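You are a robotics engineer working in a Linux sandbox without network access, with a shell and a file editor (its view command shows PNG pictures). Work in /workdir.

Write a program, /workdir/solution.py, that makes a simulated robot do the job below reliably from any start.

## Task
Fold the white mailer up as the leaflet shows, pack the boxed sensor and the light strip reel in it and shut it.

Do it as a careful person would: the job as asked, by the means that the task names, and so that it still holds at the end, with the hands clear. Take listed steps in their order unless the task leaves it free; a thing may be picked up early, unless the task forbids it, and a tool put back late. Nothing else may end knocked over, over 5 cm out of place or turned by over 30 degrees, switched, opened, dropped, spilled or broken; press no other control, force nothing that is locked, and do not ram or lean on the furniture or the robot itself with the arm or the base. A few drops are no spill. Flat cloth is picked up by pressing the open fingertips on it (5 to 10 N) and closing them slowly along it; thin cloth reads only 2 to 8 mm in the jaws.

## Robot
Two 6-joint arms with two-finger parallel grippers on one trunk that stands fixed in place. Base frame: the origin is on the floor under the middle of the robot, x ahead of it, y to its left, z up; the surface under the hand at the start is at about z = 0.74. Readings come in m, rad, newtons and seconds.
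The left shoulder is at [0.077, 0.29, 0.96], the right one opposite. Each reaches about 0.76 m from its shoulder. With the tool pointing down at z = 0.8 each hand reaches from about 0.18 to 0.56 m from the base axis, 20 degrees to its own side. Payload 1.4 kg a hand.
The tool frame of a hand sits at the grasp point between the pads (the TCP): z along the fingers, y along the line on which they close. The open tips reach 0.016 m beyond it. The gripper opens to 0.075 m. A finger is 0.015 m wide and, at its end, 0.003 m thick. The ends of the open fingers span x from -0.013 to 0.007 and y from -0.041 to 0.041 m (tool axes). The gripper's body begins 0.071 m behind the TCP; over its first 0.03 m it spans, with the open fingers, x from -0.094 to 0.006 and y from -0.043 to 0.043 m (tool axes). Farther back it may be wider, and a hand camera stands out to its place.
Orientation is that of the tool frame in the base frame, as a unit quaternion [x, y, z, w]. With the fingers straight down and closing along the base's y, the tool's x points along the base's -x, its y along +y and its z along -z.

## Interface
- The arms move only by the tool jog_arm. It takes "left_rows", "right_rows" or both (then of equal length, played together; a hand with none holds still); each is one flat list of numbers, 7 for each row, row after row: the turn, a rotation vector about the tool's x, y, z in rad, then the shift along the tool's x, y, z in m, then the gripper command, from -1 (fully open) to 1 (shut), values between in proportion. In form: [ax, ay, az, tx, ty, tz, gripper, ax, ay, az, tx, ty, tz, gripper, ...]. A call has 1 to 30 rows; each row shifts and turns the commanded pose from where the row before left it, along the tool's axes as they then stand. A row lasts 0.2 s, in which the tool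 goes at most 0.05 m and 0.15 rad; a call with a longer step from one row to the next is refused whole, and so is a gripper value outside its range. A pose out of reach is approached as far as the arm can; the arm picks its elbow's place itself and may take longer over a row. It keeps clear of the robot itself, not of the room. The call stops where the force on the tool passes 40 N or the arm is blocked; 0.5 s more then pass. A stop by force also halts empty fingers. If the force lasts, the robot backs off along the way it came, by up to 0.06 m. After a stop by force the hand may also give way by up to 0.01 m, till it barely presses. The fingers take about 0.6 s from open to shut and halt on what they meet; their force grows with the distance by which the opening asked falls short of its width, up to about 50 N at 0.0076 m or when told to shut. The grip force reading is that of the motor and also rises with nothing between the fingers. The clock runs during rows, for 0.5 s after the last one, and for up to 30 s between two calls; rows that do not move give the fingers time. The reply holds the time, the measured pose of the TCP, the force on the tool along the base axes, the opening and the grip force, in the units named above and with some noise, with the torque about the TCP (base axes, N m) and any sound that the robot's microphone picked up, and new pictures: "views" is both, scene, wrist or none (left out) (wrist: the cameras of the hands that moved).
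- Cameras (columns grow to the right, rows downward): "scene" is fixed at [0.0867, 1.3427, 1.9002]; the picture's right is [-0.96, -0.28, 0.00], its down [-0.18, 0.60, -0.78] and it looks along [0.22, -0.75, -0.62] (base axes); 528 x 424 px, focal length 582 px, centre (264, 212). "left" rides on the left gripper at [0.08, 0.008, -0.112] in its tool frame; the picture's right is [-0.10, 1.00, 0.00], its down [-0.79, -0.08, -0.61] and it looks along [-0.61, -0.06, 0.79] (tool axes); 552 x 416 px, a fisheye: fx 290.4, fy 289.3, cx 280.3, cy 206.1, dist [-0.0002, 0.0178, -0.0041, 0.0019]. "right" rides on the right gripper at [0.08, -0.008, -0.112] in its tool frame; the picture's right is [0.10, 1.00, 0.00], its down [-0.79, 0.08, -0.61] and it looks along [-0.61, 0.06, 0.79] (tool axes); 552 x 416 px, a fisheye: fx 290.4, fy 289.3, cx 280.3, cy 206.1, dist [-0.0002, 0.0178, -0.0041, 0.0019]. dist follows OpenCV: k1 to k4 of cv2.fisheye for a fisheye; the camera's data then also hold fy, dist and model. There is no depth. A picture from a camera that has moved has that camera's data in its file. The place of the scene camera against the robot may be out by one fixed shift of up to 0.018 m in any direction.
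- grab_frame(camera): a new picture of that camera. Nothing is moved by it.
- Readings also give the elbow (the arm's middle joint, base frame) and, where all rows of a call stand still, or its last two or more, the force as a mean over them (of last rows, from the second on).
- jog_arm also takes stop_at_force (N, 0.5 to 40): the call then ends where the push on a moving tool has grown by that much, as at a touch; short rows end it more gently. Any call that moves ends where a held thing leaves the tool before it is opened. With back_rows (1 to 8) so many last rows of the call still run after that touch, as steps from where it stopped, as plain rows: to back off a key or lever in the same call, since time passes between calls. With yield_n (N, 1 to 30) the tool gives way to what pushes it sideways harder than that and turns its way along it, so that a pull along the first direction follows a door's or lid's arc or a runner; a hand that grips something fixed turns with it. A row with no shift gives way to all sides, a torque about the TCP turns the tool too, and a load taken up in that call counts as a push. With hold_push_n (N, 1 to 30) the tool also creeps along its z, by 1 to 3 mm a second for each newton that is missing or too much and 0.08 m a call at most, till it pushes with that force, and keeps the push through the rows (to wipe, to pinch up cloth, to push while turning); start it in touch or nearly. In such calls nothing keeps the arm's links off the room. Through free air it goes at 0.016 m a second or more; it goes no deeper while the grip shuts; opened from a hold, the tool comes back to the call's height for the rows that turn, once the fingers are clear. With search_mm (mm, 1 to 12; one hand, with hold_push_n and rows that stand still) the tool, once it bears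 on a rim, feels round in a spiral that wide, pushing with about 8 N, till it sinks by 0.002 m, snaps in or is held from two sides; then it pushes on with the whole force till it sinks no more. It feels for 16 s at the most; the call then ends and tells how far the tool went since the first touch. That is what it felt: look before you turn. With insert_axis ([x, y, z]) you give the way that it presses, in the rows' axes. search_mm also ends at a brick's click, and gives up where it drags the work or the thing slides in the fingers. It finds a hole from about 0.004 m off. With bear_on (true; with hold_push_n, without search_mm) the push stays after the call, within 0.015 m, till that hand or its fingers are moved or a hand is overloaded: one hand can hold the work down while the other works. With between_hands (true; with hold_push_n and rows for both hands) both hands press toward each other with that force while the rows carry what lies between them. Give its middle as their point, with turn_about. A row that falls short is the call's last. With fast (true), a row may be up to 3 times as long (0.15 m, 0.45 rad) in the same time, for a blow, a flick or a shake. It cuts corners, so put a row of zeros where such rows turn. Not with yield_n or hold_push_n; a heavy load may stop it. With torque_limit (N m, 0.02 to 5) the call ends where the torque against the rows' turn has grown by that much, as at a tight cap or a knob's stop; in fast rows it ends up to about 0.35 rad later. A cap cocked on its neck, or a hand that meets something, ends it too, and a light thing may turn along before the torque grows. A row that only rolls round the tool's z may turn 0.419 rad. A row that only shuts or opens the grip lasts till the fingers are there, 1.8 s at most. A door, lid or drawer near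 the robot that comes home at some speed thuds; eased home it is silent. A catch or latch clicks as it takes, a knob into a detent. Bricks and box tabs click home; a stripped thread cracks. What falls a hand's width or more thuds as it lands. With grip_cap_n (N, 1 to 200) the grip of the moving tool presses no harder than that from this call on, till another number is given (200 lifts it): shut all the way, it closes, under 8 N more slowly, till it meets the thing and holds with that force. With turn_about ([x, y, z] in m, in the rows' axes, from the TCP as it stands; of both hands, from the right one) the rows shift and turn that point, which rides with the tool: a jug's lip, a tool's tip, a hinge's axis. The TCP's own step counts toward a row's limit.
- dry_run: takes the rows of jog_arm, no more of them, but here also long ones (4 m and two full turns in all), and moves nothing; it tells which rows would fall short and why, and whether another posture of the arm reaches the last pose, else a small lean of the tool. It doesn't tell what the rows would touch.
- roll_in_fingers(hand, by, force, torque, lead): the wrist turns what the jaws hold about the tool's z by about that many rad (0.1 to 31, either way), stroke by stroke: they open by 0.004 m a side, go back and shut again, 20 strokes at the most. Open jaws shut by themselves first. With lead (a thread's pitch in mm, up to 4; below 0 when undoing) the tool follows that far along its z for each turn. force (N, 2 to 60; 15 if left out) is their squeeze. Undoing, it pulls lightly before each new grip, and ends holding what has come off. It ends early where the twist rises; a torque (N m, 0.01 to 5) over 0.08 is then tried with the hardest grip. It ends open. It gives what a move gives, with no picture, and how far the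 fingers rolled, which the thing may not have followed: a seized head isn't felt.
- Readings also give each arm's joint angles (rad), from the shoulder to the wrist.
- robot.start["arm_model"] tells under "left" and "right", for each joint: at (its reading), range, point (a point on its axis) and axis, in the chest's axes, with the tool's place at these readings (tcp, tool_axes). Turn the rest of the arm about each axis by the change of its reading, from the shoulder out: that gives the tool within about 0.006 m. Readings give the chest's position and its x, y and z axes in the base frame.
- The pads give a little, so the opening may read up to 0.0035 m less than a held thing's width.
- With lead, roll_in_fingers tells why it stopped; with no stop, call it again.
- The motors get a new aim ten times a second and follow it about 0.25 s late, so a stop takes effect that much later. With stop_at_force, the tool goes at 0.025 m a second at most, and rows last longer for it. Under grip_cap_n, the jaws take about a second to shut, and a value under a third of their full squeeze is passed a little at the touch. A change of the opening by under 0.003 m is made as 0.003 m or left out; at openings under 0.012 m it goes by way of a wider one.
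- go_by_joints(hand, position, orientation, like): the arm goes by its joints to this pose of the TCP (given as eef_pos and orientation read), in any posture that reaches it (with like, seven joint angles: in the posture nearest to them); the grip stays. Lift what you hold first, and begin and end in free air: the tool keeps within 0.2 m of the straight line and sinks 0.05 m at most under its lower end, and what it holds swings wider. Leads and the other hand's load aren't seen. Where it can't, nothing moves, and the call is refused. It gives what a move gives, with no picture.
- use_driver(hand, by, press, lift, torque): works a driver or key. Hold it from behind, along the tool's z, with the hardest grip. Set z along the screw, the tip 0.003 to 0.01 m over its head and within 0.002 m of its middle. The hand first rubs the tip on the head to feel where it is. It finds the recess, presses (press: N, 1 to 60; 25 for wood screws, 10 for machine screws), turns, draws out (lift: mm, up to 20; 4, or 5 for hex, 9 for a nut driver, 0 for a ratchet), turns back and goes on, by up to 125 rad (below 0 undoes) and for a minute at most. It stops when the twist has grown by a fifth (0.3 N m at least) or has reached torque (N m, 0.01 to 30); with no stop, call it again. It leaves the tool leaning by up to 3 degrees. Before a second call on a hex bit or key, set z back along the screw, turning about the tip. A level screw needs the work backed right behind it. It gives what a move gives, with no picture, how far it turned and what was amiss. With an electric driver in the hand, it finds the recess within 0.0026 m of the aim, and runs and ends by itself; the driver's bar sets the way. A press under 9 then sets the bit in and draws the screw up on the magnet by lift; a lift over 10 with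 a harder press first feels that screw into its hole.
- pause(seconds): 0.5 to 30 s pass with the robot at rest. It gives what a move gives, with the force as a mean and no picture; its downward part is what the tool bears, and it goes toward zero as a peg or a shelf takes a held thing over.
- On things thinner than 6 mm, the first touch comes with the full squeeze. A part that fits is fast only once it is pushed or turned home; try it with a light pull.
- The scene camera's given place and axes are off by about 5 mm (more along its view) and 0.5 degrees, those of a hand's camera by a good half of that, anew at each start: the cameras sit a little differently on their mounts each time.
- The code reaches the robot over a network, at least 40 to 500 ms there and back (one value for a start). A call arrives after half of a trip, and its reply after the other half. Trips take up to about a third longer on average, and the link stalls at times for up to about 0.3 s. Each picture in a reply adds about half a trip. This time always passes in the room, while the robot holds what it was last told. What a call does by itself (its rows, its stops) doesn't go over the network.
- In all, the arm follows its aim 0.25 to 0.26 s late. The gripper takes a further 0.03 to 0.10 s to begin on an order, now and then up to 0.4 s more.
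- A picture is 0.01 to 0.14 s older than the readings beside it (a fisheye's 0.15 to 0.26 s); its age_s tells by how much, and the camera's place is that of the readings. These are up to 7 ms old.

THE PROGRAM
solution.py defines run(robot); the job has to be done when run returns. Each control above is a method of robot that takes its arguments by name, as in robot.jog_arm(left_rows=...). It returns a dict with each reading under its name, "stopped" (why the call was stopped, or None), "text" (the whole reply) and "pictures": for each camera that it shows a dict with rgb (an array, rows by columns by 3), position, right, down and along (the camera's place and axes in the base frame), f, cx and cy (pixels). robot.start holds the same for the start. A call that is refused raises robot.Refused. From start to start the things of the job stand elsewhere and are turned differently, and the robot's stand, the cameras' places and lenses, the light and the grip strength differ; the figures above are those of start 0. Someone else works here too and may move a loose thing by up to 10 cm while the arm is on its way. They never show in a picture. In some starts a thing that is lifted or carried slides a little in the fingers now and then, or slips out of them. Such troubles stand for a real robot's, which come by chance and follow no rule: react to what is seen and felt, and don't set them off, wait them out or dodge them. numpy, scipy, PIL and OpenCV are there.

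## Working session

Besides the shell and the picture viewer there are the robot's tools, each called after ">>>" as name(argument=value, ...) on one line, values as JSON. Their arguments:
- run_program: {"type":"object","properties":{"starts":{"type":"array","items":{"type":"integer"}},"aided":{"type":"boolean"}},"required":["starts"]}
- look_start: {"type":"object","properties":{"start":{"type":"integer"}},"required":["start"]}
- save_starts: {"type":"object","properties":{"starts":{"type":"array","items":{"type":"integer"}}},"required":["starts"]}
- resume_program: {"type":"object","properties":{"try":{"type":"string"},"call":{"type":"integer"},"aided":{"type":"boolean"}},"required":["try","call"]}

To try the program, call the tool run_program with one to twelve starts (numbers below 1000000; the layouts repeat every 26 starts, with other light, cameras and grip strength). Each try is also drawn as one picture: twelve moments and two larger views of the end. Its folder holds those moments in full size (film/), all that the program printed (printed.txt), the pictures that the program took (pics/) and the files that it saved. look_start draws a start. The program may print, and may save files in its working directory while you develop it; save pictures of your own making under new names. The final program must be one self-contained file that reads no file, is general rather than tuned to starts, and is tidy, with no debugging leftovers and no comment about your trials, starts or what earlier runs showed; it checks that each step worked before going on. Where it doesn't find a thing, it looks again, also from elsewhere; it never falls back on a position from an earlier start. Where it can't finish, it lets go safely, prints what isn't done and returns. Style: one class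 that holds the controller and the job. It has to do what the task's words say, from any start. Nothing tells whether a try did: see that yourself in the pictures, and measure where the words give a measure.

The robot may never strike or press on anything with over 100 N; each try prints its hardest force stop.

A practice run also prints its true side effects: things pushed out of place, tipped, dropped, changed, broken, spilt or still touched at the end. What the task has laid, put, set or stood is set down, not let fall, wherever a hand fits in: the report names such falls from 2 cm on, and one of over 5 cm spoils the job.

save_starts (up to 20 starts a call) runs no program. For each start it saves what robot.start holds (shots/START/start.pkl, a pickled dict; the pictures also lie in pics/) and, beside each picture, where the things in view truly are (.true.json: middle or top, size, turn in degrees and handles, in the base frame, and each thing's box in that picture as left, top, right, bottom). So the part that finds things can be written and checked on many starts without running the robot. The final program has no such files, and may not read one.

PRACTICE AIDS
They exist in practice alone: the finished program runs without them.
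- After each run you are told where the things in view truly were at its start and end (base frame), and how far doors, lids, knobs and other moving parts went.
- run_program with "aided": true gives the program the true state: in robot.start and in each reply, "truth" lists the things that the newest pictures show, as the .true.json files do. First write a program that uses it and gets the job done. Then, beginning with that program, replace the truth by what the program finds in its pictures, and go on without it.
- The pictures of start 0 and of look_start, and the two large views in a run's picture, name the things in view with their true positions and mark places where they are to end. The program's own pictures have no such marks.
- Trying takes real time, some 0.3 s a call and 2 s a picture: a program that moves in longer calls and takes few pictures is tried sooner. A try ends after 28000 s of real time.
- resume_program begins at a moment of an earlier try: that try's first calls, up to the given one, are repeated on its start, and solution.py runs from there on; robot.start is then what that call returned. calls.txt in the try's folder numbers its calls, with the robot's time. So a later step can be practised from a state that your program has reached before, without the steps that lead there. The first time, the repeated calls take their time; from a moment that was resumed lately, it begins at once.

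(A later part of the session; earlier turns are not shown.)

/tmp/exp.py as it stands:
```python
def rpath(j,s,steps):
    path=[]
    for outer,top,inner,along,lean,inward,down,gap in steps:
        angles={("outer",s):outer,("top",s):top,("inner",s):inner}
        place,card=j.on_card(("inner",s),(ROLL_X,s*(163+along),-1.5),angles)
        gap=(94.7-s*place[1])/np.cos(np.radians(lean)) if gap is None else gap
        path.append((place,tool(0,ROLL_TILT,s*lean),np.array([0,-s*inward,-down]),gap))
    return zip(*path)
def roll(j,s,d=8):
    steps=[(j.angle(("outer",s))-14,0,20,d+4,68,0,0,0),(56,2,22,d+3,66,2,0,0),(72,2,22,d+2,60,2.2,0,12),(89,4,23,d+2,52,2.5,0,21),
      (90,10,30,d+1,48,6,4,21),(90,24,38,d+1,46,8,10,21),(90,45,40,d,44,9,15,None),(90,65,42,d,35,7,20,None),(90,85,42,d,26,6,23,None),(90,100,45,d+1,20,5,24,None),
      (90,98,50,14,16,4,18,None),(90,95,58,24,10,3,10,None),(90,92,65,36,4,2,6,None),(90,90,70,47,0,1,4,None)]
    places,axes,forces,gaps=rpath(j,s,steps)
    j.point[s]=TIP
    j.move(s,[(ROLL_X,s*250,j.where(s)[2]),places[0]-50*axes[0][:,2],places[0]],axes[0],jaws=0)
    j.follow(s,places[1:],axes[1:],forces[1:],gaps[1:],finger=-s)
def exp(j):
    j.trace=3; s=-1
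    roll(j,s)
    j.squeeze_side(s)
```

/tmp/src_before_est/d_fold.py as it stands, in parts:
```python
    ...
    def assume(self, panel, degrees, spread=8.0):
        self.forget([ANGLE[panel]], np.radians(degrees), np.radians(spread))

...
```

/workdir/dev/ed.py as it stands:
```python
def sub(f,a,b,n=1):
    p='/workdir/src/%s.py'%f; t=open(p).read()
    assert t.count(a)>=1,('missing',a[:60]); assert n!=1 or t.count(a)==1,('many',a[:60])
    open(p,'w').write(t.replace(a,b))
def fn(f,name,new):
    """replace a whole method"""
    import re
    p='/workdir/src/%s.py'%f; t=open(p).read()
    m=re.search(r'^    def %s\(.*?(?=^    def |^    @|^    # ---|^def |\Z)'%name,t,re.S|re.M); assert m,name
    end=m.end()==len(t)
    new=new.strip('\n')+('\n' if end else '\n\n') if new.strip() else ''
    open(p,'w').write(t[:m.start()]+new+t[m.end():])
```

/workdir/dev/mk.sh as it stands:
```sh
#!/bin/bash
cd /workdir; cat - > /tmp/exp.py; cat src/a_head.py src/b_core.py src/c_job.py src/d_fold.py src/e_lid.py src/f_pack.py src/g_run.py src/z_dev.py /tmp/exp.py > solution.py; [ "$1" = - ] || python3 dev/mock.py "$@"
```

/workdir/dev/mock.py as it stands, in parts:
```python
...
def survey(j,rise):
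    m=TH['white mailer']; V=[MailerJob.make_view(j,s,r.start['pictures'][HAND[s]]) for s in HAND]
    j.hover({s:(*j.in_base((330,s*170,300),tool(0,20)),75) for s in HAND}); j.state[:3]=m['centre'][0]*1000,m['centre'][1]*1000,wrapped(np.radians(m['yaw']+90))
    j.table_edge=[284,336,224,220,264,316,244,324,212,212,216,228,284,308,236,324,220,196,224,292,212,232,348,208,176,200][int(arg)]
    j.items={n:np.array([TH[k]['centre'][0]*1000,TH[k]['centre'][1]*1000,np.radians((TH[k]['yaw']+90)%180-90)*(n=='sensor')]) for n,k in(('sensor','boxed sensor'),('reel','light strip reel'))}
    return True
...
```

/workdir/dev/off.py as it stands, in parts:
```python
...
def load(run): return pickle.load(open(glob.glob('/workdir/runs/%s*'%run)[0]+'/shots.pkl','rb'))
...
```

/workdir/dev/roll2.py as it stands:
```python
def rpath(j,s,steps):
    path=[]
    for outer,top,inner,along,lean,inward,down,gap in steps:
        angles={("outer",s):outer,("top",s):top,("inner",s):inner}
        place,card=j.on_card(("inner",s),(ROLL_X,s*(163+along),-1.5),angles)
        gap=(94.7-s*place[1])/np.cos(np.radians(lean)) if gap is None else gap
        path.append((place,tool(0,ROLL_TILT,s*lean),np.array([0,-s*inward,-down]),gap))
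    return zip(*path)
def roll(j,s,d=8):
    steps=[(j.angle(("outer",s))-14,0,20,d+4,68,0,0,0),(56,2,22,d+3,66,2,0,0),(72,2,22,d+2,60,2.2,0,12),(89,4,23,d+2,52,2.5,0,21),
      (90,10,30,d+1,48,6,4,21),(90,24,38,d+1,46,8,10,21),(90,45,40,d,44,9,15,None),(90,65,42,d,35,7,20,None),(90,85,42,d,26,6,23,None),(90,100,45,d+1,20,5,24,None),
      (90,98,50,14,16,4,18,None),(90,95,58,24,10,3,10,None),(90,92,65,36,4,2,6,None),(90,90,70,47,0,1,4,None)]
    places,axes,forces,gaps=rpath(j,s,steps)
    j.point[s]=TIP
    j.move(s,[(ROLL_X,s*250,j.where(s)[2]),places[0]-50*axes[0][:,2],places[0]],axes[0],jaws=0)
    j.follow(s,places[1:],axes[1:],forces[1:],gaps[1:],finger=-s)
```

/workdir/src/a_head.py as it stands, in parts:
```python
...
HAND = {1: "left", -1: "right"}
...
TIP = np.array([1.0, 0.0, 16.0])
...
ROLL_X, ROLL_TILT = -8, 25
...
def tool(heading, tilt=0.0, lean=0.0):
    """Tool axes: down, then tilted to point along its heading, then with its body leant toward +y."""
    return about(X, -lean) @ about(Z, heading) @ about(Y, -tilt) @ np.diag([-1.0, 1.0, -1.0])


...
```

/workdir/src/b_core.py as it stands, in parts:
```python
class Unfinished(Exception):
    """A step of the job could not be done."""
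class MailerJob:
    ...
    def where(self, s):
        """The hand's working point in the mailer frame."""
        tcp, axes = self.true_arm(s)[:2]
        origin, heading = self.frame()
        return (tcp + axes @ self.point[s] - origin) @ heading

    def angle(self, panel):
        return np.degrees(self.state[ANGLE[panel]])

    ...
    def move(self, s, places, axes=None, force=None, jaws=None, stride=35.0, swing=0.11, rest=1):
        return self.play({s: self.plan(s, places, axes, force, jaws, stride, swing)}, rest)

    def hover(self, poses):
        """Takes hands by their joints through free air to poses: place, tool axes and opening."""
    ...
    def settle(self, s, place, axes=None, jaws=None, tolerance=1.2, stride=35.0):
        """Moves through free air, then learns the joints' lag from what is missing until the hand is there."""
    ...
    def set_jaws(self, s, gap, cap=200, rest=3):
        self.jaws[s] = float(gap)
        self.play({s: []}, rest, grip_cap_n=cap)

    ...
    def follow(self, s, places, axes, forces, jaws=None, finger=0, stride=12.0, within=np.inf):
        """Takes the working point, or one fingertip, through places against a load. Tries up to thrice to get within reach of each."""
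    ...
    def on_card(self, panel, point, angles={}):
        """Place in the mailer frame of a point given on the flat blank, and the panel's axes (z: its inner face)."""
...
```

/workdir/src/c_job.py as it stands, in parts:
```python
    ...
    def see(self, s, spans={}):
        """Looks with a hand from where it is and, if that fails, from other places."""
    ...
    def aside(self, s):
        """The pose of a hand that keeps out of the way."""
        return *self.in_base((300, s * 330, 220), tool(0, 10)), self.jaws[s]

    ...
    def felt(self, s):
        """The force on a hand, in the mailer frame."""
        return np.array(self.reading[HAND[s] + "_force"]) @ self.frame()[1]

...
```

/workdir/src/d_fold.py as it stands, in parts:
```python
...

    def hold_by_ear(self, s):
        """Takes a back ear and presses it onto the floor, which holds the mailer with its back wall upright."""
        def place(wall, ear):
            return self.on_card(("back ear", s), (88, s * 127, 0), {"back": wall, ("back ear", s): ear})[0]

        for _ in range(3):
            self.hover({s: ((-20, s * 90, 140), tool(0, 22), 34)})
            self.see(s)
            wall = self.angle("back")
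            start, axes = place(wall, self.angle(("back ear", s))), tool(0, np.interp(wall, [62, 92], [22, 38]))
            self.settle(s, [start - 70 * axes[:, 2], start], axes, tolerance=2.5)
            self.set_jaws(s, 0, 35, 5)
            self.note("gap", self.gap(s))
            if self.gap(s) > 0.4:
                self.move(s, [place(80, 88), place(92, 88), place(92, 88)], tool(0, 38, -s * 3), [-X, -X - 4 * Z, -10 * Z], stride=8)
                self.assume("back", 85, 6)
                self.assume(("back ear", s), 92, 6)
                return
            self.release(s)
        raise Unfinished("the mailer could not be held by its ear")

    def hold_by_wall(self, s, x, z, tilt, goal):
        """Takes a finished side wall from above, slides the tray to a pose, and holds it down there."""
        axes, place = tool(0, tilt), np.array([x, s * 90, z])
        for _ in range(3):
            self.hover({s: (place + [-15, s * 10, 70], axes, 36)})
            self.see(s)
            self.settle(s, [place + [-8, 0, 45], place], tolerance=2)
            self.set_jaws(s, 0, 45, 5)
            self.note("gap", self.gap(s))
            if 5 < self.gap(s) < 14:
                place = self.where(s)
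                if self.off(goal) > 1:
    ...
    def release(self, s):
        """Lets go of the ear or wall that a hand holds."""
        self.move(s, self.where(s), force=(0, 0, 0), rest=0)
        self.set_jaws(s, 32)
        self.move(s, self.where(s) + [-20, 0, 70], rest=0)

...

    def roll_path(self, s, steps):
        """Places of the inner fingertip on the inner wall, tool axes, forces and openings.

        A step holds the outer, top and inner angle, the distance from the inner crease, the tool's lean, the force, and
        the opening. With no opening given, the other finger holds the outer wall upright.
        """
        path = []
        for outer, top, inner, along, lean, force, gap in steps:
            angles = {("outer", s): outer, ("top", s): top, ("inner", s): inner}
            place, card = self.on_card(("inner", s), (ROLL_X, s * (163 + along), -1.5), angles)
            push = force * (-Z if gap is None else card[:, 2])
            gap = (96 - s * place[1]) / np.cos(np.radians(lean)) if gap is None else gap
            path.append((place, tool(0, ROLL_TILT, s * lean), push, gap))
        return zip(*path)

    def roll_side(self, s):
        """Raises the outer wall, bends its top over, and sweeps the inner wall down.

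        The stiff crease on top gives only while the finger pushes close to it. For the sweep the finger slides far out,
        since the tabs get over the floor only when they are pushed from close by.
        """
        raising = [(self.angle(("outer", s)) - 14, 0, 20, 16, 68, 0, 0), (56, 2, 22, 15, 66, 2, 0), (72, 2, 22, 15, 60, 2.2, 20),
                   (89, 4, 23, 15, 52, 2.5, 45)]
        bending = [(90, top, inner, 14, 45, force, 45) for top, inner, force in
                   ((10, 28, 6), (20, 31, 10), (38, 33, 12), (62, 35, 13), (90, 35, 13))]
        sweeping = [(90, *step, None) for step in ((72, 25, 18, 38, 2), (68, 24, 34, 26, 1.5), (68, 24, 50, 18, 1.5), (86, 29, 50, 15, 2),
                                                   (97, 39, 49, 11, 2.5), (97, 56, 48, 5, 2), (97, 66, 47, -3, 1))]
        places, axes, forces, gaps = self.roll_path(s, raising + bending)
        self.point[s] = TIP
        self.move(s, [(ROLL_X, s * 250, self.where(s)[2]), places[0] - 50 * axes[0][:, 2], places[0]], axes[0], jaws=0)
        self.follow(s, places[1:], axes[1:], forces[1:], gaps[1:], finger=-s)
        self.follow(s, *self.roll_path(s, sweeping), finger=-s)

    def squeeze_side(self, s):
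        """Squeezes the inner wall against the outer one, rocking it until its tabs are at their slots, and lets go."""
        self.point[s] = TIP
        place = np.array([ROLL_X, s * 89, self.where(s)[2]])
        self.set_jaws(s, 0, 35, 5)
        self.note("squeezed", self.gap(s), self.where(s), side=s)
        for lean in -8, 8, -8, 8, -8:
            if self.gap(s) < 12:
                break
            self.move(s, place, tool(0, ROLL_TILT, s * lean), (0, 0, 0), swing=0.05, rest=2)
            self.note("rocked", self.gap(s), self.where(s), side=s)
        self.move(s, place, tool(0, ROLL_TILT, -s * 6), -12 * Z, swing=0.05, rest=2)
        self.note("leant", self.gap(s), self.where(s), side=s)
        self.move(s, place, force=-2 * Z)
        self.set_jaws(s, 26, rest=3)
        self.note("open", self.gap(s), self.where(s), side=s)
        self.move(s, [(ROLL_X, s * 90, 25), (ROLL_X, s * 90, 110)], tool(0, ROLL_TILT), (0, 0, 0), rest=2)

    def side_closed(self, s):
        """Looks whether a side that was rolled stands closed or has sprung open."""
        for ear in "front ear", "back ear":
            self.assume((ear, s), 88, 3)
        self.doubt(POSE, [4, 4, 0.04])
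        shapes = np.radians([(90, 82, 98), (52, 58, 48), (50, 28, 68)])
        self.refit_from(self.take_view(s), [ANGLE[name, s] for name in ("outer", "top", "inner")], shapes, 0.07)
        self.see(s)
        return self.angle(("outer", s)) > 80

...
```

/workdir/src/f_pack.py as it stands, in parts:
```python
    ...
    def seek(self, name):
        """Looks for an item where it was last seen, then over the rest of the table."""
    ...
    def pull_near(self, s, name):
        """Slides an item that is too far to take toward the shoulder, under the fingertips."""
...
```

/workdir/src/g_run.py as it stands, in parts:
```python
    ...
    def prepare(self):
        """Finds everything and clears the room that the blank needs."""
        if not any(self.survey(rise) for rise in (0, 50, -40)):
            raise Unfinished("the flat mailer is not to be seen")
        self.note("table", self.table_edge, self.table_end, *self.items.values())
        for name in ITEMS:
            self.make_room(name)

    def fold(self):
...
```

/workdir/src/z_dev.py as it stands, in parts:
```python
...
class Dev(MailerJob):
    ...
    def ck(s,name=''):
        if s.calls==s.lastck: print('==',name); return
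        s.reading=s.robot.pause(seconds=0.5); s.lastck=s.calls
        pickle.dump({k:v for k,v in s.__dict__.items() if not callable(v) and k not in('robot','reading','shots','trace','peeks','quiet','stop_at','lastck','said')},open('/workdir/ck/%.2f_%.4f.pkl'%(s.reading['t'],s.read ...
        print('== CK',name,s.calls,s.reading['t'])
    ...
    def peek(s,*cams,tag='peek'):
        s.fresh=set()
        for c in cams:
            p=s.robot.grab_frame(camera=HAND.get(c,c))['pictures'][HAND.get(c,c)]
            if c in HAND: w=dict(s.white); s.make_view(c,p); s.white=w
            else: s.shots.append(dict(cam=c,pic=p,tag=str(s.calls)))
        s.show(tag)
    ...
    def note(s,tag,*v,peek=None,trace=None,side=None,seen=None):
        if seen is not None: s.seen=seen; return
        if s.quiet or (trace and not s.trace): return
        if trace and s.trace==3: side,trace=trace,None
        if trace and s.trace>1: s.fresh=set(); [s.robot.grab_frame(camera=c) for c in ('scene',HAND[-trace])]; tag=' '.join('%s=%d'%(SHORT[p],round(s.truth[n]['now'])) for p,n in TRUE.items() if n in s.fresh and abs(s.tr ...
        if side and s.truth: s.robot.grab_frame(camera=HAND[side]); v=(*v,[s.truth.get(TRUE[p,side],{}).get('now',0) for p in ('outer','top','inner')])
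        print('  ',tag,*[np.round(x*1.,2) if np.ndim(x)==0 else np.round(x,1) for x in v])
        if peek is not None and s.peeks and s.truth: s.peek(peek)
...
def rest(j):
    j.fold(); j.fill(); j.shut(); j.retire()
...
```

```bash
cd /workdir; ls old old/src_081; sed -n '/def roll_path/,$p' old/src_081/d_fold.py; for r in 081_start3 081_start0; do cat runs/$r/log.txt runs/$r/printed.txt 2>/dev/null | sed -n '/CK fold_side(-1)/,/CK pack/p' | cut -c1-130 | head -40; done
```

```text
old:
lib_079.py
src_079
src_081

old/src_081:
a_head.py
b_core.py
c_job.py
d_fold.py
e_lid.py
f_pack.py
g_run.py
z_dev.py
    def roll_path(self, s):
        """Places of the inner fingertip, tool axes, forces and openings for rolling the inner wall over and down.

        The stiff crease on top of the outer wall gives first only while the finger pushes close to it.
        """
        steps = [  # outer, top and inner angle, distance from the inner crease, lean, opening, force
            (self.angle(("outer", s)) - 14, 0, 20, 16, 68, 0, 0), (56, 2, 22, 15, 66, 0, 2), (72, 2, 22, 15, 60, 20, 2.2),
            (89, 4, 23, 15, 52, 45, 2.5), (90, 10, 28, 14, 48, 45, 6), (90, 20, 31, 14, 46, 45, 10), (90, 38, 31, 14, 45, 45, 12),
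            (90, 56, 31, 14, 45, 45, 13), (90, 74, 31, 14, 45, 45, 13.5), (90, 90, 33, 14, 42, 45, 14), (90, 85, 40, 26, 36, 48, 6),
            (90, 85, 50, 38, 26, 46, 4), (90, 85, 66, 42, 14, 32, 3)]
        path = []
        for outer, top, inner, along, lean, gap, force in steps:
            top, inner = max(top, self.angle(("top", s))), max(inner, self.angle(("inner", s)))
            angles = {("outer", s): outer, ("top", s): top, ("inner", s): inner}
            place, card = self.on_card(("inner", s), (ROLL_X, s * (163 + along), -1.5), angles)
            path.append((place, tool(0, ROLL_TILT, s * lean), force * (card[:, 2] if top + inner < 100 else -Z), gap))
        return zip(*path)

    def roll_side(self, s):
        places, axes, forces, gaps = self.roll_path(s)
        self.point[s] = TIP
        self.move(s, [(ROLL_X, s * 250, self.where(s)[2]), places[0] - 50 * axes[0][:, 2], places[0]], axes[0], jaws=0)
        self.follow(s, places[1:], axes[1:], forces[1:], gaps[1:], finger=-s)
        for gap, lean, y in (24, 8, 81), (18, 2, 84):
            self.point[s] = TIP - s * gap / 2 * Y
            self.move(s, (ROLL_X, s * y, 16), tool(0, ROLL_TILT, s * lean), -2 * Z, jaws=gap, stride=2, rest=0)

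    def straddle_side(self, s):
        """Puts the open jaws over a side whose inner wall hangs down but is not locked."""
        self.hover({s: ((ROLL_X - 10, s * 80, 110), tool(0, ROLL_TILT), 66)})
        self.settle(s, [(ROLL_X, s * 80, 70), (ROLL_X, s * 80, 22)], tolerance=3, stride=15)
        self.move(s, (ROLL_X, s * 90, 18), jaws=24, stride=2)

    def squeeze_side(self, s):
        """Squeezes the inner wall against the outer one, which brings its tabs to their slots."""
        self.set_jaws(s, 0, 35, 5)
        self.note("squeezed", self.gap(s), self.where(s), side=s)
        self.point[s] = TIP
        place = self.where(s)
        if self.gap(s) > 12:
            place[1:] = s * 88, place[2] + 4
            self.move(s, place, force=(0, 0, 0), rest=3)
            self.note("eased", self.gap(s), self.where(s), side=s)
        self.move(s, place, tool(0, ROLL_TILT, -s * 6), -12 * Z, swing=0.05, rest=2)
        self.note("leant", self.gap(s), self.where(s), side=s)
        self.move(s, place, force=-2 * Z)
        self.set_jaws(s, 26, rest=3)
        self.note("open", self.gap(s), self.where(s), side=s)
        for name, degrees in ("outer", 90), ("top", 78), ("inner", 101), ("front ear", 90), ("back ear", 90):
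            self.assume((name, s), degrees, 3)
        self.move(s, [(ROLL_X, s * 90, 25), (ROLL_X, s * 90, 90)], tool(0, ROLL_TILT), (0, 0, 0), rest=2)

    def click_side(self, s):
        """Presses the tabs home from the top of the wall."""
        axes = tool(0, ROLL_TILT)
        self.point[s] = lowest_edge(axes)
        self.settle(s, (ROLL_X, s * 88, 75), axes, 0)
        self.move(s, (ROLL_X, s * 88, 68), stride=3, rest=0)
        self.move(s, [(ROLL_X, s * 88, 67)] * 3, force=np.outer([-6, -13, -20], Z), rest=2)
        self.note("pressed", self.where(s), side=s)
        self.let_go(s, 40)
        self.assume(("top", s), 89, 3)
        self.assume(("inner", s), 90, 3)

    def fold_side(self, s):
        """Rolls one side over its ears until its tabs click home, while the other hand holds the mailer."""
        outer, top, inner = (("outer", s), ("top", s), ("inner", s))
        beside = (-5, s * 240, 110), tool(0, 15, s * 45), 25
        if s in self.locked:
            return
        if not self.locked:
            self.align(self.bench(62), SIDE_GRIPS)
        self.hover({s: beside})
        self.hold_by_wall(-s, -12, 35, 32, self.bench(62)) if -s in self.locked else self.hold_by_ear(-s)
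        self.see(s)
        for _ in self.until(lambda: s in self.locked, f"the tabs of the {HAND[s]} side do not click home"):
            for _ in self.until_bent(outer, 25):
                self.start_fold(inner)
                self.hover({s: beside})
                self.start_side(s)
                self.see(s, {outer: (0, 95)})
            self.clicks = 0
            self.straddle_side(s) if self.angle(top) + self.angle(inner) > 135 else self.roll_side(s)
            self.squeeze_side(s)
            if self.look(s):
                self.click_side(s)
            if self.clicks:
                self.locked.add(s)
            else:
                self.hover({s: beside})
                self.see(s, {outer: (20, 95), top: (0, 100), inner: (0, 110)})
        self.release(-s)
== CK fold_side(-1) 353 608.6
   drag 1.19 1.0 [  0 137   0] [   0 -137    0]
   expected [407.9  -0.8] 0.68
  #56 Llook Lfe=88(95)! | 404 -2 0.7 d [5 4] 0.3
  #57 Rlook Lfe=88(95)! | 405 -1 1.0 d [4 3] 0.0
  #58 Llook  | 405 -1 0.9 d [4 3] 0.1
   gap 2.2
  #59 Rlook B=80 Lbe=91 | 403 -2 0.8 d [3 2] 0.2
   land 0.84 [-0.9 -1.2  8.6]
   hover [  -5.7 -234.9   -0.1] [ 0.4  1.  -0.5]
   peak
  #60 peek Lbe=94 Rbe=88 Ro=84 | 403 -2 0.8 d [0 5] -2.8
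  #61 Rlook  | 399 2 -1.3 d [4 1] -0.7
   squeezed 9.0 [ -5.2 -80.9  18.7] [ 89.9  70.  110.1]
   leant 9.5 [ -7.7 -89.4  17.1] [ 90.4  72.2 107.9]
   open 25.5 [ -8.4 -92.7  16.1] [ 89.9  71.  108. ]
  #62 Rlook B=83 Ro=90 Rt=71(78)! Ri=108(101)! | 403 2 -2.3 d [1 1] 0.3
   !! 420 ['heard: click, click']
   pressed [-14.1 -88.4  63.2] [89.8 80.5 98.8]
== CK fold_side(1) 426 718.5
  #63 Rlook B=88 Rfe=90(85)! Rt=82(89)! Ri=97(90)! | 405 1 -2.4 d [2 0] 0.4
   gap 8.9
  #64 Llook Rfe=90(85)! Rt=82(87)! Ri=98(90)! | 405 -3 -2.3 d [2 4] 0.3
   land 2.23 [0.2 0.3 7.3]
   hover [ -6.9 233.2   0.6] [ 2.6  1.5 -2.1]
   peak
  #65 peek Lbe=89 Lo=84 | 404 -4 -2.3 d [3 2] -0.7
  #66 Llook Rfe=90(85)! Ri=98(90)! | 404 -6 -2.9 d [3 4] -0.1
   squeezed 22.8 [-6.5 73.1 20. ] [89.1 94.4 68. ]
   eased 19.1 [-6.1 82.8 23.6] [89.  83.6 83.3]
   leant 9.9 [-8.7 87.8 18.3] [ 90.4  74.8 105.4]
   open 26.0 [-10.2  89.2  16. ] [ 89.7  78.7 100.5]
  #67 Llook Lo=90 Lt=80 Li=99 Rfe=90(85)! Ri=98(90)! | 404 -8 -2.7 d [2 4] -0.3
   !! 488 ['heard: click, click']
   pressed [-13.2  88.   60.8] [89.6 94.9 85.5]
== CK pack('sensor') 495 819.2
== CK fold_side(-1) 361 680.6
   drag 1.19 1.0 [  0 137   0] [   0 -137    0]
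   expected [408.2  -2.1] 0.06
  #61 Llook  | 405 -5 -0.4 d [14 10] 0.4
  #62 Rlook  | 407 -2 -0.2 d [12  7] 0.2
  #63 Llook  | 406 -2 -0.2 d [13  7] 0.2
   gap 2.3
  #64 Rlook B=81 Lbe=93 | 403 -3 -0.9 d [13  5] -0.1
   land 1.22 [-0.  -3.2  9.5]
   hover [  -4.2 -235.5    0.8] [ 2.3 -0.9 -0.8]
   peak
  #65 peek Lbe=95 Rbe=88 Ro=84 | 403 -3 -0.9 d [11  7] -2.1
  #66 Rlook  | 402 -0 -3.8 d [12  5] 0.8
   squeezed 8.8 [ -9.5 -80.2  14.2] [ 89.9  70.8 109.3]
   leant 9.7 [-12.  -88.4  11.3] [ 90.4  76.7 103.6]
   !! 419 ["right hand out of reach, approached as far as the arm can: row 1 (row 1: the arm can't take that pose from this postur
   open 25.7 [-10.7 -88.2  14.6] [ 89.7  76.2 102.9]
  #67 Rlook B=84 Rfe=90 Ro=90 Rt=76 Ri=103 | 404 1 -4.9 d [10  6] 0.9
   !! 427 ['heard: click, click']
   pressed [-18.5 -91.3  56.3] [90.4 85.5 94. ]
== CK fold_side(1) 434 795.2
  #68 Rlook F=88 B=88 Rt=85 Ri=94 | 405 -0 -4.8 d [12  5] -0.2
   gap 8.8
  #69 Llook Ri=95(90)! | 408 -5 0.4 d [13  8] 0.6
   land 0.35 [-2.3  0.5  9.3]
   hover [ -3.4 234.5   1.3] [ 0.2 -0.7 -0.8]
   peak
  #70 peek Lbe=89 Lo=85 | 408 -5 0.4 d [15  6] 0.6
  #71 Llook Ri=95(90)! | 410 -7 0.3 d [13  8] 0.7
   squeezed 22.7 [-3.3 75.2 24.3] [89.6 98.6 61.7]
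   eased 21.4 [-2.  84.8 29.1] [89.1 94.9 67.2]
   leant 21.8 [-4.5 85.8 23. ] [90.4 86.  77.8]
   !! 489 ["left hand out of reach, approached as far as the arm can: row 1 (row 1: the arm can't take that pose from this posture
   open 26.5 [-1.3 86.3 27.8] [88.6 78.2 83.2]
  #72 Llook Lbe=85(90)! Lo=52(90)! Lt=58(78)! Li=48(101)! Ri=95(90)! | 413 -7 0.9 d [11  9] 0.1
   pressed [-14.5  86.2  58.6] [51.6 55.9 63.3]
  #73 LLOOKFAIL Lt=58(89)! Li=48(90)! Rt=85(80)! Ri=95(90)! | 412 -6 0.4 d [12  8] 0.6
  #74 Llook Lbe=85(90)! Li=48(84)! Rt=85(80)! Ri=95(90)! | 412 -5 0.3 d [12  7] 0.7
   !! 518 ['stopped in row 2 (left hand): the held thing left the tool; the commanded pose is now the measured one']
   !! 521 ['stopped in row 4 (left hand): the held thing left the tool; the commanded pose is now the measured one']
```

```bash
cd /workdir; sed -i "s/for p in ('outer','top','inner')\])/for p in ('outer','top','inner','back ear','front ear')]+[s.truth['back wall']['now']])/" src/z_dev.py; (cat dev/roll2.py; cat <<'E'
def exp(j):
    j.trace=3; s=-1
    j.move(1,j.where(1),tool(0,47,-3),rest=2); j.peek(1,-1)
    roll(j,s)
    j.squeeze_side(s)
E
) | dev/mk.sh -
```

```text
(no output)
```

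>>> resume_program(try="086_start1", call=345, aided=true)

```text
start 1: the program ran to its end; ended at 573 s after 41 calls; force stops 0; side effects: kit mailer left front ear is still touched; kit mailer left back ear is still touched; picture: runs/091_start1/film.png
truly, at the start (base frame, m): white mailer middle [0.456, 0.085, 0.741], turned -97.0 degrees; boxed sensor middle [0.395, 0.417, 0.749], turned -142.0 degrees; white mailer inside top [0.46, 0.084, 0.743], turned -97.0 degrees; light strip reel middle [0.539, -0.174, 0.748], turned -31.0 degrees; white mailer left front ear middle [0.383, 0.209, 0.741], turned to -0.0 degrees (shut 90.0, open 0.0); white mailer left inner wall middle [0.478, 0.278, 0.741], turned to 0.0 degrees (shut 90.0, open 0.0); white mailer right inner wall middle [0.433, -0.108, 0.741], turned to 0.0 degrees (shut 90.0, open 0.0); white mailer left wall top middle [0.474, 0.244, 0.741], turned to 0.0 degrees (shut 90.0, open 0.0); white mailer right wall top middle [0.437, -0.074, 0.741], turned to 0.0 degrees (shut 90.0, open 0.0); white mailer left outer wall middle [0.47, 0.209, 0.741], turned to -0.0 degrees (shut 90.0, open 0.0)
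truly, at the end (base frame, m): white mailer middle [0.412, 0.006, 0.741], turned -92.0 degrees; boxed sensor middle [0.395, 0.417, 0.749], turned -142.0 degrees; white mailer inside top [0.416, 0.006, 0.743], turned -92.0 degrees; light strip reel middle [0.497, -0.362, 0.748], turned -31.0 degrees; white mailer left back ear middle [0.448, 0.095, 0.773], turned to 90.4 degrees (shut 90.0, open 0.0); white mailer left front ear middle [0.383, 0.099, 0.772], turned to 87.2 degrees (shut 90.0, open 0.0); white mailer left outer wall middle [0.416, 0.131, 0.742], turned to 0.7 degrees (shut 90.0, open 0.0); white mailer right wall top middle [0.409, -0.084, 0.805], turned to 79.2 degrees (shut 90.0, open 0.0); white mailer left wall top middle [0.417, 0.166, 0.742], turned to 0.9 degrees (shut 90.0, open 0.0); white mailer right lid wing middle [0.471, -0.101, 0.86], turned to 0.1 degrees (shut 90.0, open 0.0); white mailer right inner wall middle [0.409, -0.08, 0.775], turned to 100.0 degrees (shut 90.0, open 0.0); white mailer right front ear middle [0.377, -0.083, 0.772], turned to 89.5 degrees (shut 90.0, open 0.0); white mailer right outer wall middle [0.409, -0.087, 0.773], turned to 89.6 degrees (shut 90.0, open 0.0); white mailer left lid wing middle [0.476, 0.109, 0.86], turned to 5.3 degrees (shut 90.0, open 0.0); white mailer back wall middle [0.47, 0.004, 0.773], turned to 86.8 degrees (shut 90.0, open 0.0); white mailer right back ear middle [0.442, -0.085, 0.773], turned to 89.5 degrees (shut 90.0, open 0.0)
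truly, parts that move: white mailer left front ear turns from 90 (shut) to 0 (open) degrees: -0 at the start, -0 to 87.2 on the way, 87.2 at the end; white mailer left inner wall turns from 90 (shut) to 0 (open) degrees: 0 at the start, 0 to 18.7 on the way, 18.7 at the end; white mailer right inner wall turns from 90 (shut) to 0 (open) degrees: 0 at the start, 0 to 105.4 on the way, 100 at the end; white mailer left wall top turns from 90 (shut) to 0 (open) degrees: 0 at the start, 0 to 0.9 on the way, 0.9 at the end; white mailer right wall top turns from 90 (shut) to 0 (open) degrees: 0 at the start, 0 to 98.6 on the way, 79.2 at the end; white mailer left outer wall turns from 90 (shut) to 0 (open) degrees: -0 at the start, -0 to 1.2 on the way, 0.7 at the end; white mailer left back ear turns from 90 (shut) to 0 (open) degrees: 96.1 at the start, 87.1 to 96.1 on the way, 90.4 at the end; white mailer left lid wing turns from 90 (shut) to 0 (open) degrees: 5.3 at the start, 5.3 to 5.3 on the way, 5.3 at the end
  #1 peek F=90 B=87 Lfe=85 Lbe=92 Li=19 Lw=5 Ro=31 Ri=21 | 404 5 -2.9 d [7 4] -0.1
   follow [  -8.  -135.5   70.1] [ 3.9 -2.6 -4.4] [0. 2. 0.] [59.4  1.2 20.9 85.3 87.4 86.6]
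   follow [  -8.  -115.    78.1] [-1.9 -3.5 -8. ] [ 0.6  2.2 -0.9] [74.4  1.5 21.6 87.5 88.5 86.6]
   follow [ -8.  -90.9  80.9] [ 0.2 -3.  -6.7] [ 0.6  2.  -1.9] [89.6  2.9 24.4 89.5 89.5 86.6]
   follow [ -8.  -87.4  79.1] [ 0.3 -2.9 -1.8] [ 1.   5.7 -7.1] [90.4 10.5 35.9 90.  89.5 86.6]
   follow [ -8.  -83.2  76.3] [ 0.6 -2.  -0.1] [  0.9   6.9 -12.9] [90.4 23.  44.8 90.  89.5 86.6]
   follow [ -8.  -80.6  71.6] [ 1.9 -1.7  4.7] [  0.7   7.1 -17.5] [89.1 70.6 49.9 89.4 89.5 86.5]
   !! 362 ['stopped in row 1 (right hand): the held thing left the tool; the commanded pose is now the measured one']
   follow [ -8.  -79.   66.5] [ 7.6  1.4 14.1] [  0.    3.4 -20.6] [88.8 98.2 49.2 89.4 89.4 86.5]
   follow [ -8.  -79.1  61.5] [ 9.   1.4 13.4] [ -1.2  -0.3 -19.1] [89.  98.5 57.3 89.4 89.5 86.5]
   follow [ -8.  -80.1  56.9] [ 9.5  1.7 12.2] [ -1.6  -1.3 -17.8] [89.1 98.6 62.2 89.4 89.5 86.5]
   follow [ -8.  -77.7  52.5] [28.   7.9 24.8] [ -1.5  -1.5 -11.1] [89.1 97.4 63.9 89.4 89.5 86.6]
   follow [ -8.  -74.1  43.3] [26.6  7.2 13.9] [-0.6 -1.4 -2.2] [89.1 96.6 65.  89.4 89.5 86.6]
   follow [ -8.  -70.9  31.8] [ 8.3 10.8  3.7] [ 0.9 -2.   2. ] [89.1 97.8 62.5 89.4 89.5 86.6]
   follow [ -8.  -68.8  20.9] [-0.  10.6 -4.7] [ 1.6 -1.9  3.4] [89.7 97.9 62.4 89.5 89.5 86.8]
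   squeezed 18.4 [ -7.5 -91.2  26.3] [90.4 75.9 92.8 90.1 89.5 86.9]
   rocked 11.1 [ -8.8 -88.7  29.6] [ 90.4  74.8 105.4  90.   90.   86.8]
   leant 9.9 [-12.3 -88.   24.4] [ 90.4  75.2 105.1  90.   90.   86.7]
   open 25.7 [-10.2 -88.3  25.7] [ 89.7  78.7 100.6  89.5  89.5  86.8]
DONE
```

```bash
cd /workdir; python3 - <<'E'
import pickle,numpy as np
src=open('solution.py').read(); G={}; exec(src,G); A=G['ANGLE']
for r in ['084_start1','084_start4','084_start8','084_start18','084_start22','081_start0','081_start3']:
    sh=pickle.load(open(f'runs/{r}/shots.pkl','rb')); out=[]
    for i,x in enumerate(sh):
        if 'after' in x and 'back wall' in x['truth'] and x['truth']['back wall']['now']>50 and 'left back ear' in x['truth'] and x['truth']['left back ear']['now']>60:
            out.append('%d%s:%.0f/%.0f'%(i,x['cam'][0],np.degrees(x['after'][A['back']]),x['truth']['back wall']['now']))
    print(r,' '.join(out[:12]))
E
cat runs/084_start15/log.txt | cut -c1-150 | head -50
```

```text
084_start1 46l:60/61 48l:62/62 49l:63/63 50r:63/63 51l:63/63 52r:80/80 54r:82/81 56r:82/82 58r:82/82 60r:82/82 62r:84/82
084_start4 48l:64/64 50l:65/64 51l:66/65 52r:66/65 53l:66/65 54r:82/81 56r:82/82 58r:82/85 60r:82/86 62r:82/86 64r:83/85
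084_start8 46l:62/63 48l:62/63 49l:64/63 50r:63/63 51l:63/63 52r:80/80 54r:81/81 56r:82/82 58r:82/82 60r:82/82 62r:82/82
084_start18 50l:61/61 52l:62/61 53l:63/63 54r:63/63 55l:63/62 56r:81/81 58r:83/82 60r:84/84 62r:84/86 64r:85/85 66r:86/85
084_start22 48l:64/65 50l:65/65 51l:66/65 52r:66/65 53l:66/65 54r:82/81 56r:83/83 58r:84/84 60r:85/85 62r:84/84 64r:85/84
081_start0 50l:62/62 52l:62/63 54l:63/63 55l:63/62 56l:63/62 58l:62/63 59l:63/62 60l:63/62 61l:64/63 62r:64/63 63l:64/64 64r:81/81
081_start3 51l:62/63 53l:63/63 54l:64/63 55l:64/63 56l:63/63 57r:63/63 58l:63/62 59r:80/80 61r:82/81 62r:82/83 63r:87/88 64l:88/88
   table 320.0 832.0 [662.  416.   -1.3] [ 422. -228.    0.]
== CK make_room('sensor') 13 22.3
   !! 144 ['stopped in row 2 (left hand): the force on the tool passed its limit at 40 N (the readings are from after the stop); the commanded pose is
  #19 peek  | 453 102 18.9 d [16 -2] 0.1
UNFINISHED the sensor could not be taken
```

```bash
cd /workdir; cp -r src old/src_091; python3 - <<'E'
exec(open('/workdir/dev/ed.py').read())
fn('d_fold','hold_by_ear','''
    def hold_by_ear(self, s):
        """Takes a back ear, stands the back wall upright by it, and presses it onto the floor.

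        An ear on a wall that leans back is too high for the side wall to be rolled over it.
        """
        def place(wall, ear):
            return self.on_card(("back ear", s), (88, s * 127, 0), {"back": wall, ("back ear", s): ear})[0]

        for _ in range(3):
            self.hover({s: ((-20, s * 90, 140), tool(0, 22), 34)})
            self.see(s)
            wall, tilt = self.angle("back"), 38
            start, axes = place(wall, self.angle(("back ear", s))), tool(0, np.clip(tilt + wall - 87, 5, tilt))
            self.settle(s, [start - 70 * axes[:, 2], start], axes, tolerance=2.5)
            self.set_jaws(s, 0, 35, 5)
            self.note("gap", self.gap(s))
            if self.gap(s) > 0.4:
                self.move(s, [place(89, 88)] * 2, tool(0, tilt, -s * 3), [-X - 2 * Z, -10 * Z], stride=8)
                self.assume(("back ear", s), 92, 6)
                for _ in range(3):
                    self.assume("back", 88, 5)
                    self.see(-s)
                    self.note("back", self.angle("back"), tilt)
                    if abs(self.angle("back") - 88.5) < 2:
                        break
                    tilt += np.clip(1.5 * (88.5 - self.angle("back")), -4, 4)
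                    self.move(s, place(89, 88), tool(0, tilt, -s * 3))
                return
            self.release(s)
        raise Unfinished("the mailer could not be held by its ear")
''')
fn('d_fold','roll_path','''
    def roll_path(self, s, steps):
        """Places of the inner fingertip on the inner wall, tool axes, forces and openings.

        A step holds the outer, top and inner angle, the distance from the inner crease, the tool's lean, the force inward
        and downward, and the opening. With no opening given, the other fingertip runs on the outer wall.
        """
        path = []
        for outer, top, inner, along, lean, inward, down, *gap in steps:
            angles = {("outer", s): outer, ("top", s): top, ("inner", s): inner}
            place = self.on_card(("inner", s), (ROLL_X, s * (163 + along), -1.5), angles)[0]
            gap = gap[0] if gap else (94.7 - s * place[1]) / np.cos(np.radians(lean))
            path.append((place, tool(0, ROLL_TILT, s * lean), (0, -s * inward, -down), gap))
        return zip(*path)

    def approach(self, s, place, axes, gap):
        """Brings a hand from beside a side wall, along its fingers, to a place."""
        self.move(s, [(ROLL_X, s * 250, self.where(s)[2]), place - 50 * axes[:, 2], place], axes, jaws=gap)

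    def raise_side(self, s):
        """Pushes the outer wall upright and bends its top over. The top gives only while the finger pushes close to it."""
        places, axes, forces, gaps = self.roll_path(s, [
            (self.angle(("outer", s)) - 14, 0, 20, 14, 68, 0, 0, 0), (56, 2, 22, 13, 66, 2, 0, 0), (72, 2, 22, 12, 60, 2.2, 0, 12),
            (89, 4, 23, 12, 52, 2.5, 0, 23), (90, 10, 30, 11, 48, 5, 3, 23), (90, 24, 38, 11, 46, 7, 8, 23), (90, 45, 40, 10, 44, 8, 12)])
        self.point[s] = TIP
        self.approach(s, places[0], axes[0], 0)
        self.follow(s, places[1:], axes[1:], forces[1:], gaps[1:], finger=-s)

    def prop_side(self, s):
        """Pushes a side that has sprung open upright again, with the other finger over its fold."""
        angles = np.linspace(self.angle(("outer", s)) - 14, 90, 5)
        places = [self.on_card(("outer", s), (ROLL_X, s * 139, -1.5), {("outer", s): angle})[0] for angle in angles]
        axes = [tool(0, ROLL_TILT, s * lean) for lean in np.linspace(55, 38, 5)]
        self.point[s] = TIP + s * 33 * Y
        self.approach(s, places[0], axes[0], 66)
        self.follow(s, places[1:], axes[1:], (0, -s * 3.5, 0))
        self.follow(s, *self.roll_path(s, [(90, 45, 48, 40, 38, 3, 0), (90, 50, 52, 22, 37, 3, 1), (90, 55, 52, 11, 36, 4, 3)]), finger=-s)

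    def roll_side(self, s):
        """Pushes the jaws down over the top of the wall, which folds it. They end low, from where the tabs can be pushed."""
        self.prop_side(s) if self.angle(("top", s)) + self.angle(("inner", s)) > 70 else self.raise_side(s)
        steps = [(65, 42, 10, 35, 6, 14), (85, 42, 10, 26, 5, 13), (98, 45, 11, 20, 4, 11), (98, 50, 16, 15, 3, 7),
                 (96, 55, 26, 10, 3, 4), (95, 60, 36, 4, 2, 3), (94, 63, 47, 0, 1, 2)]
        self.follow(s, *self.roll_path(s, [(90, *step) for step in steps]), finger=-s)
''')
t=open('/workdir/src/d_fold.py').read()
import re
# drop the old roll_side (second definition)
i=t.index('    def roll_side(self, s):\n        """Raises the outer wall'); k=t.index('    def squeeze_side')
open('/workdir/src/d_fold.py','w').write(t[:i]+t[k:])
sub('d_fold','(50, 28, 68)','(51, 42, 63)')
sub('d_fold','for lean in -8, 8, -8, 8, -8:','for lean in -6, 8, -6, 8, -6:')
sub('d_fold','tool(0, ROLL_TILT, -s * 6), -12 * Z, swing=0.05, rest=2)','tool(0, ROLL_TILT, -s * 4), -9 * Z, swing=0.05, rest=2)')
E
sed -n 60,200p dev/mock.py
```

```text
    def grab_frame(s,camera): return dict(s.s)
r=Robot(); Dev=G['Dev']; rt=Dev.order
def rows_to(j,s,q,g):
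    o=rt(j,s,q,g); check(j,s,o); return o
TH={t['name']:t for c in('scene','left','right') for t in json.load(open('/workdir/shots/%s/pics/000_%s.true.json'%(11 if arg[:2]=='ck' else arg,c)))['things']}
def survey(j,rise):
    m=TH['white mailer']; V=[MailerJob.make_view(j,s,r.start['pictures'][HAND[s]]) for s in HAND]
    j.hover({s:(*j.in_base((330,s*170,300),tool(0,20)),75) for s in HAND}); j.state[:3]=m['centre'][0]*1000,m['centre'][1]*1000,wrapped(np.radians(m['yaw']+90))
    j.table_edge=[284,336,224,220,264,316,244,324,212,212,216,228,284,308,236,324,220,196,224,292,212,232,348,208,176,200][int(arg)]
    j.items={n:np.array([TH[k]['centre'][0]*1000,TH[k]['centre'][1]*1000,np.radians((TH[k]['yaw']+90)%180-90)*(n=='sensor')]) for n,k in(('sensor','boxed sensor'),('reel','light strip reel'))}
    return True
def look(j,s,spans={},**k): return True
def stage(j,name=''): rep['== %s t=%.0f %s'%(name,r.s['t'],j.state[:2].round())]={}
Dev.take_view=lambda j,s:None; Dev.spot=lambda j,n,v,f=0:(j.items[n].copy(),1); Dev.holds=lambda *a:True; Dev.note=lambda *a,**k:None; Dev.settle=lambda j,s,p,axes=None,jaws=None,tolerance=0,stride=35.:j.move(s,p,axes,(0,0,0),jaws,stride); Dev.order=rows_to; Dev.survey=survey; Dev.look=look; Dev.peek=lambda *a,**k:None; Dev.ck=stage; G['MOCK']=True
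buf=io.StringIO()
try:
    with contextlib.redirect_stdout(buf):
        j=Dev(r); r.j=j; j.reading=r.sync(); G['exp'](j)
finally:
    for k,v in rep.items(): print(k,' '.join('%s=%.0f'%x for x in v.items()))
    print('mock t=%.0f'%r.s['t'])
```

```bash
cd /workdir; sed -i 's/^buf=io.StringIO()/Dev.side_closed=lambda j,s:setattr(j,"clicks",1) or True\nbuf=io.StringIO()/' dev/mock.py; dev/mk.sh 1 <<'E' 2>&1 | sed -n '/fold_side/,$p' | head -60
SILENT=True
def exp(j):
    j.prepare(); rest(j)
E
```

```text
== fold_side(-1) t=374 [404.   0.] 
hold_by_ear:1246 l Lw=5
start_side:1305 r Ri=5
== roll_side(-1) t=406 [404.   0.] 
raise_side:1332 r Ri=0
roll_side:1349 r Ri=1 Rfe=0
squeeze_side:1362 r Rfe=1
squeeze_side:1364 r Rfe=1
release:1284 l Lw=2 Lt=2 Li=4
== fold_side(1) t=440 [404.   0.] 
fold_side:1404 l TUCK=4
hold_by_wall:1277 r Rfe=1 Ro=2 Rt=1 Ri=1 F=2
start_side:1305 l Li=5
== roll_side(1) t=473 [404.   0.] 
raise_side:1332 l Li=0
roll_side:1349 l Li=1 Lw=3 Lfe=0
squeeze_side:1362 l Lw=3 Lfe=1
squeeze_side:1364 l Lw=4 Lfe=1
squeeze_side:1367 l Lw=3
click_side:1383 l TUCK=4
click_side:1384 l TUCK=4 LID=6
click_side:1385 l LID=4
click_side:1387 l LID=4 TUCK=4
release:1284 r Rfe=1 Ro=4 Rt=1 Ri=1
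== pack('sensor') t=506 [404.   0.] 
== make_room('sensor') t=506 [404.   0.] 
take:1649 l TUCK=3
== pack('reel') t=534 [404.   0.] 
== make_room('reel') t=534 [404.   0.] 
== fold_flaps(1) t=561 [404.   0.] 
hold_by_wall:1270 r F=6
fold_tuck:1443 l TUCK=0 Lw=1 LID=1
fold_tuck:1445 l Lw=2 LID=2 TUCK=2
fold_wing:1469 l Lw=0 LID=3
fold_wing:1473 l Lw=1 LID=1
fold_wing:1477 l Lw=1
fold_wing:1478 l Lw=1
== fold_flaps(-1) t=628 [416.   0.] 
hold_by_wall:1270 l F=6
hold_by_wall:1277 l Lt=2 Li=4 F=6 Lo=4
fold_wing:1469 r Rw=1 LID=1
fold_wing:1473 r Rw=1 LID=1
fold_wing:1477 r Rw=1
fold_wing:1478 r Rw=2
== lower_lid(1) t=685 [416.   0.] 
lower_lid:1525 l TUCK=1 LID=4
lower_lid:1531 l Lw=5
lower_lid:1533 l Lw=5
lower_lid:1535 l Lw=5 TUCK=3
mock t=724
```

View /workdir/runs/084_start15/film.png

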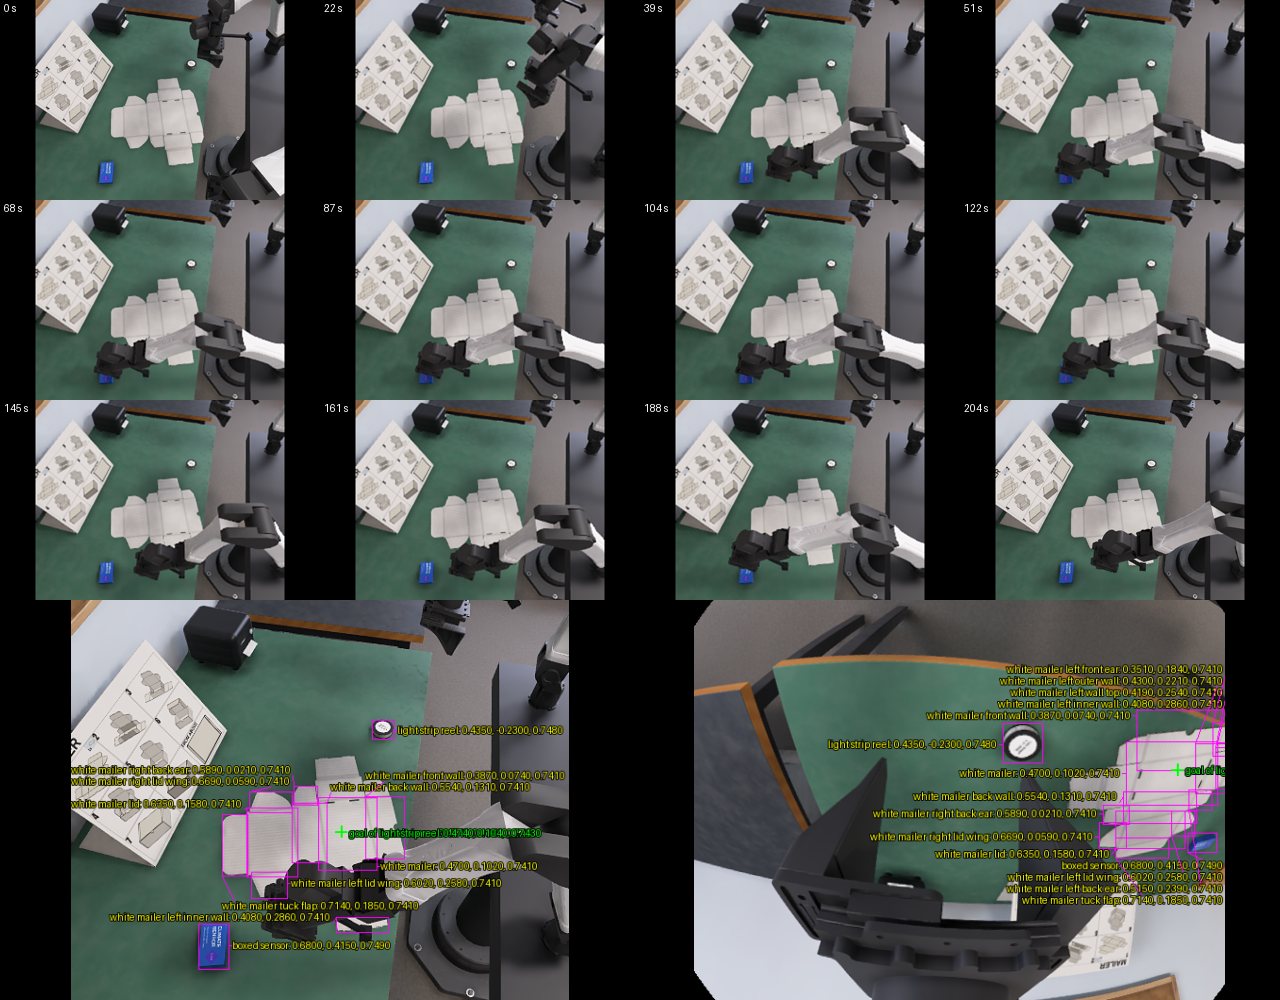

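```bash
cd /workdir; dev/mk.sh - <<'E'
def exp(j):
    j.survey(0); print(j.items); j.trace=1
    j.hover({s: j.aside(s) for s in HAND})
    j.seek('sensor'); print(j.items['sensor'],j.truth['boxed sensor'])
    j.ck('x')
    o=j.note
    def note(tag,*v,**k):
        if tag=='follow': print(v[1],j.felt(1)); j.peek(1) if j.calls%3==0 else 0
    j.note=note
    j.pull_near(1,'sensor'); j.peek('scene'); print(j.truth['boxed sensor'])
E
```

```text
(no output)
```

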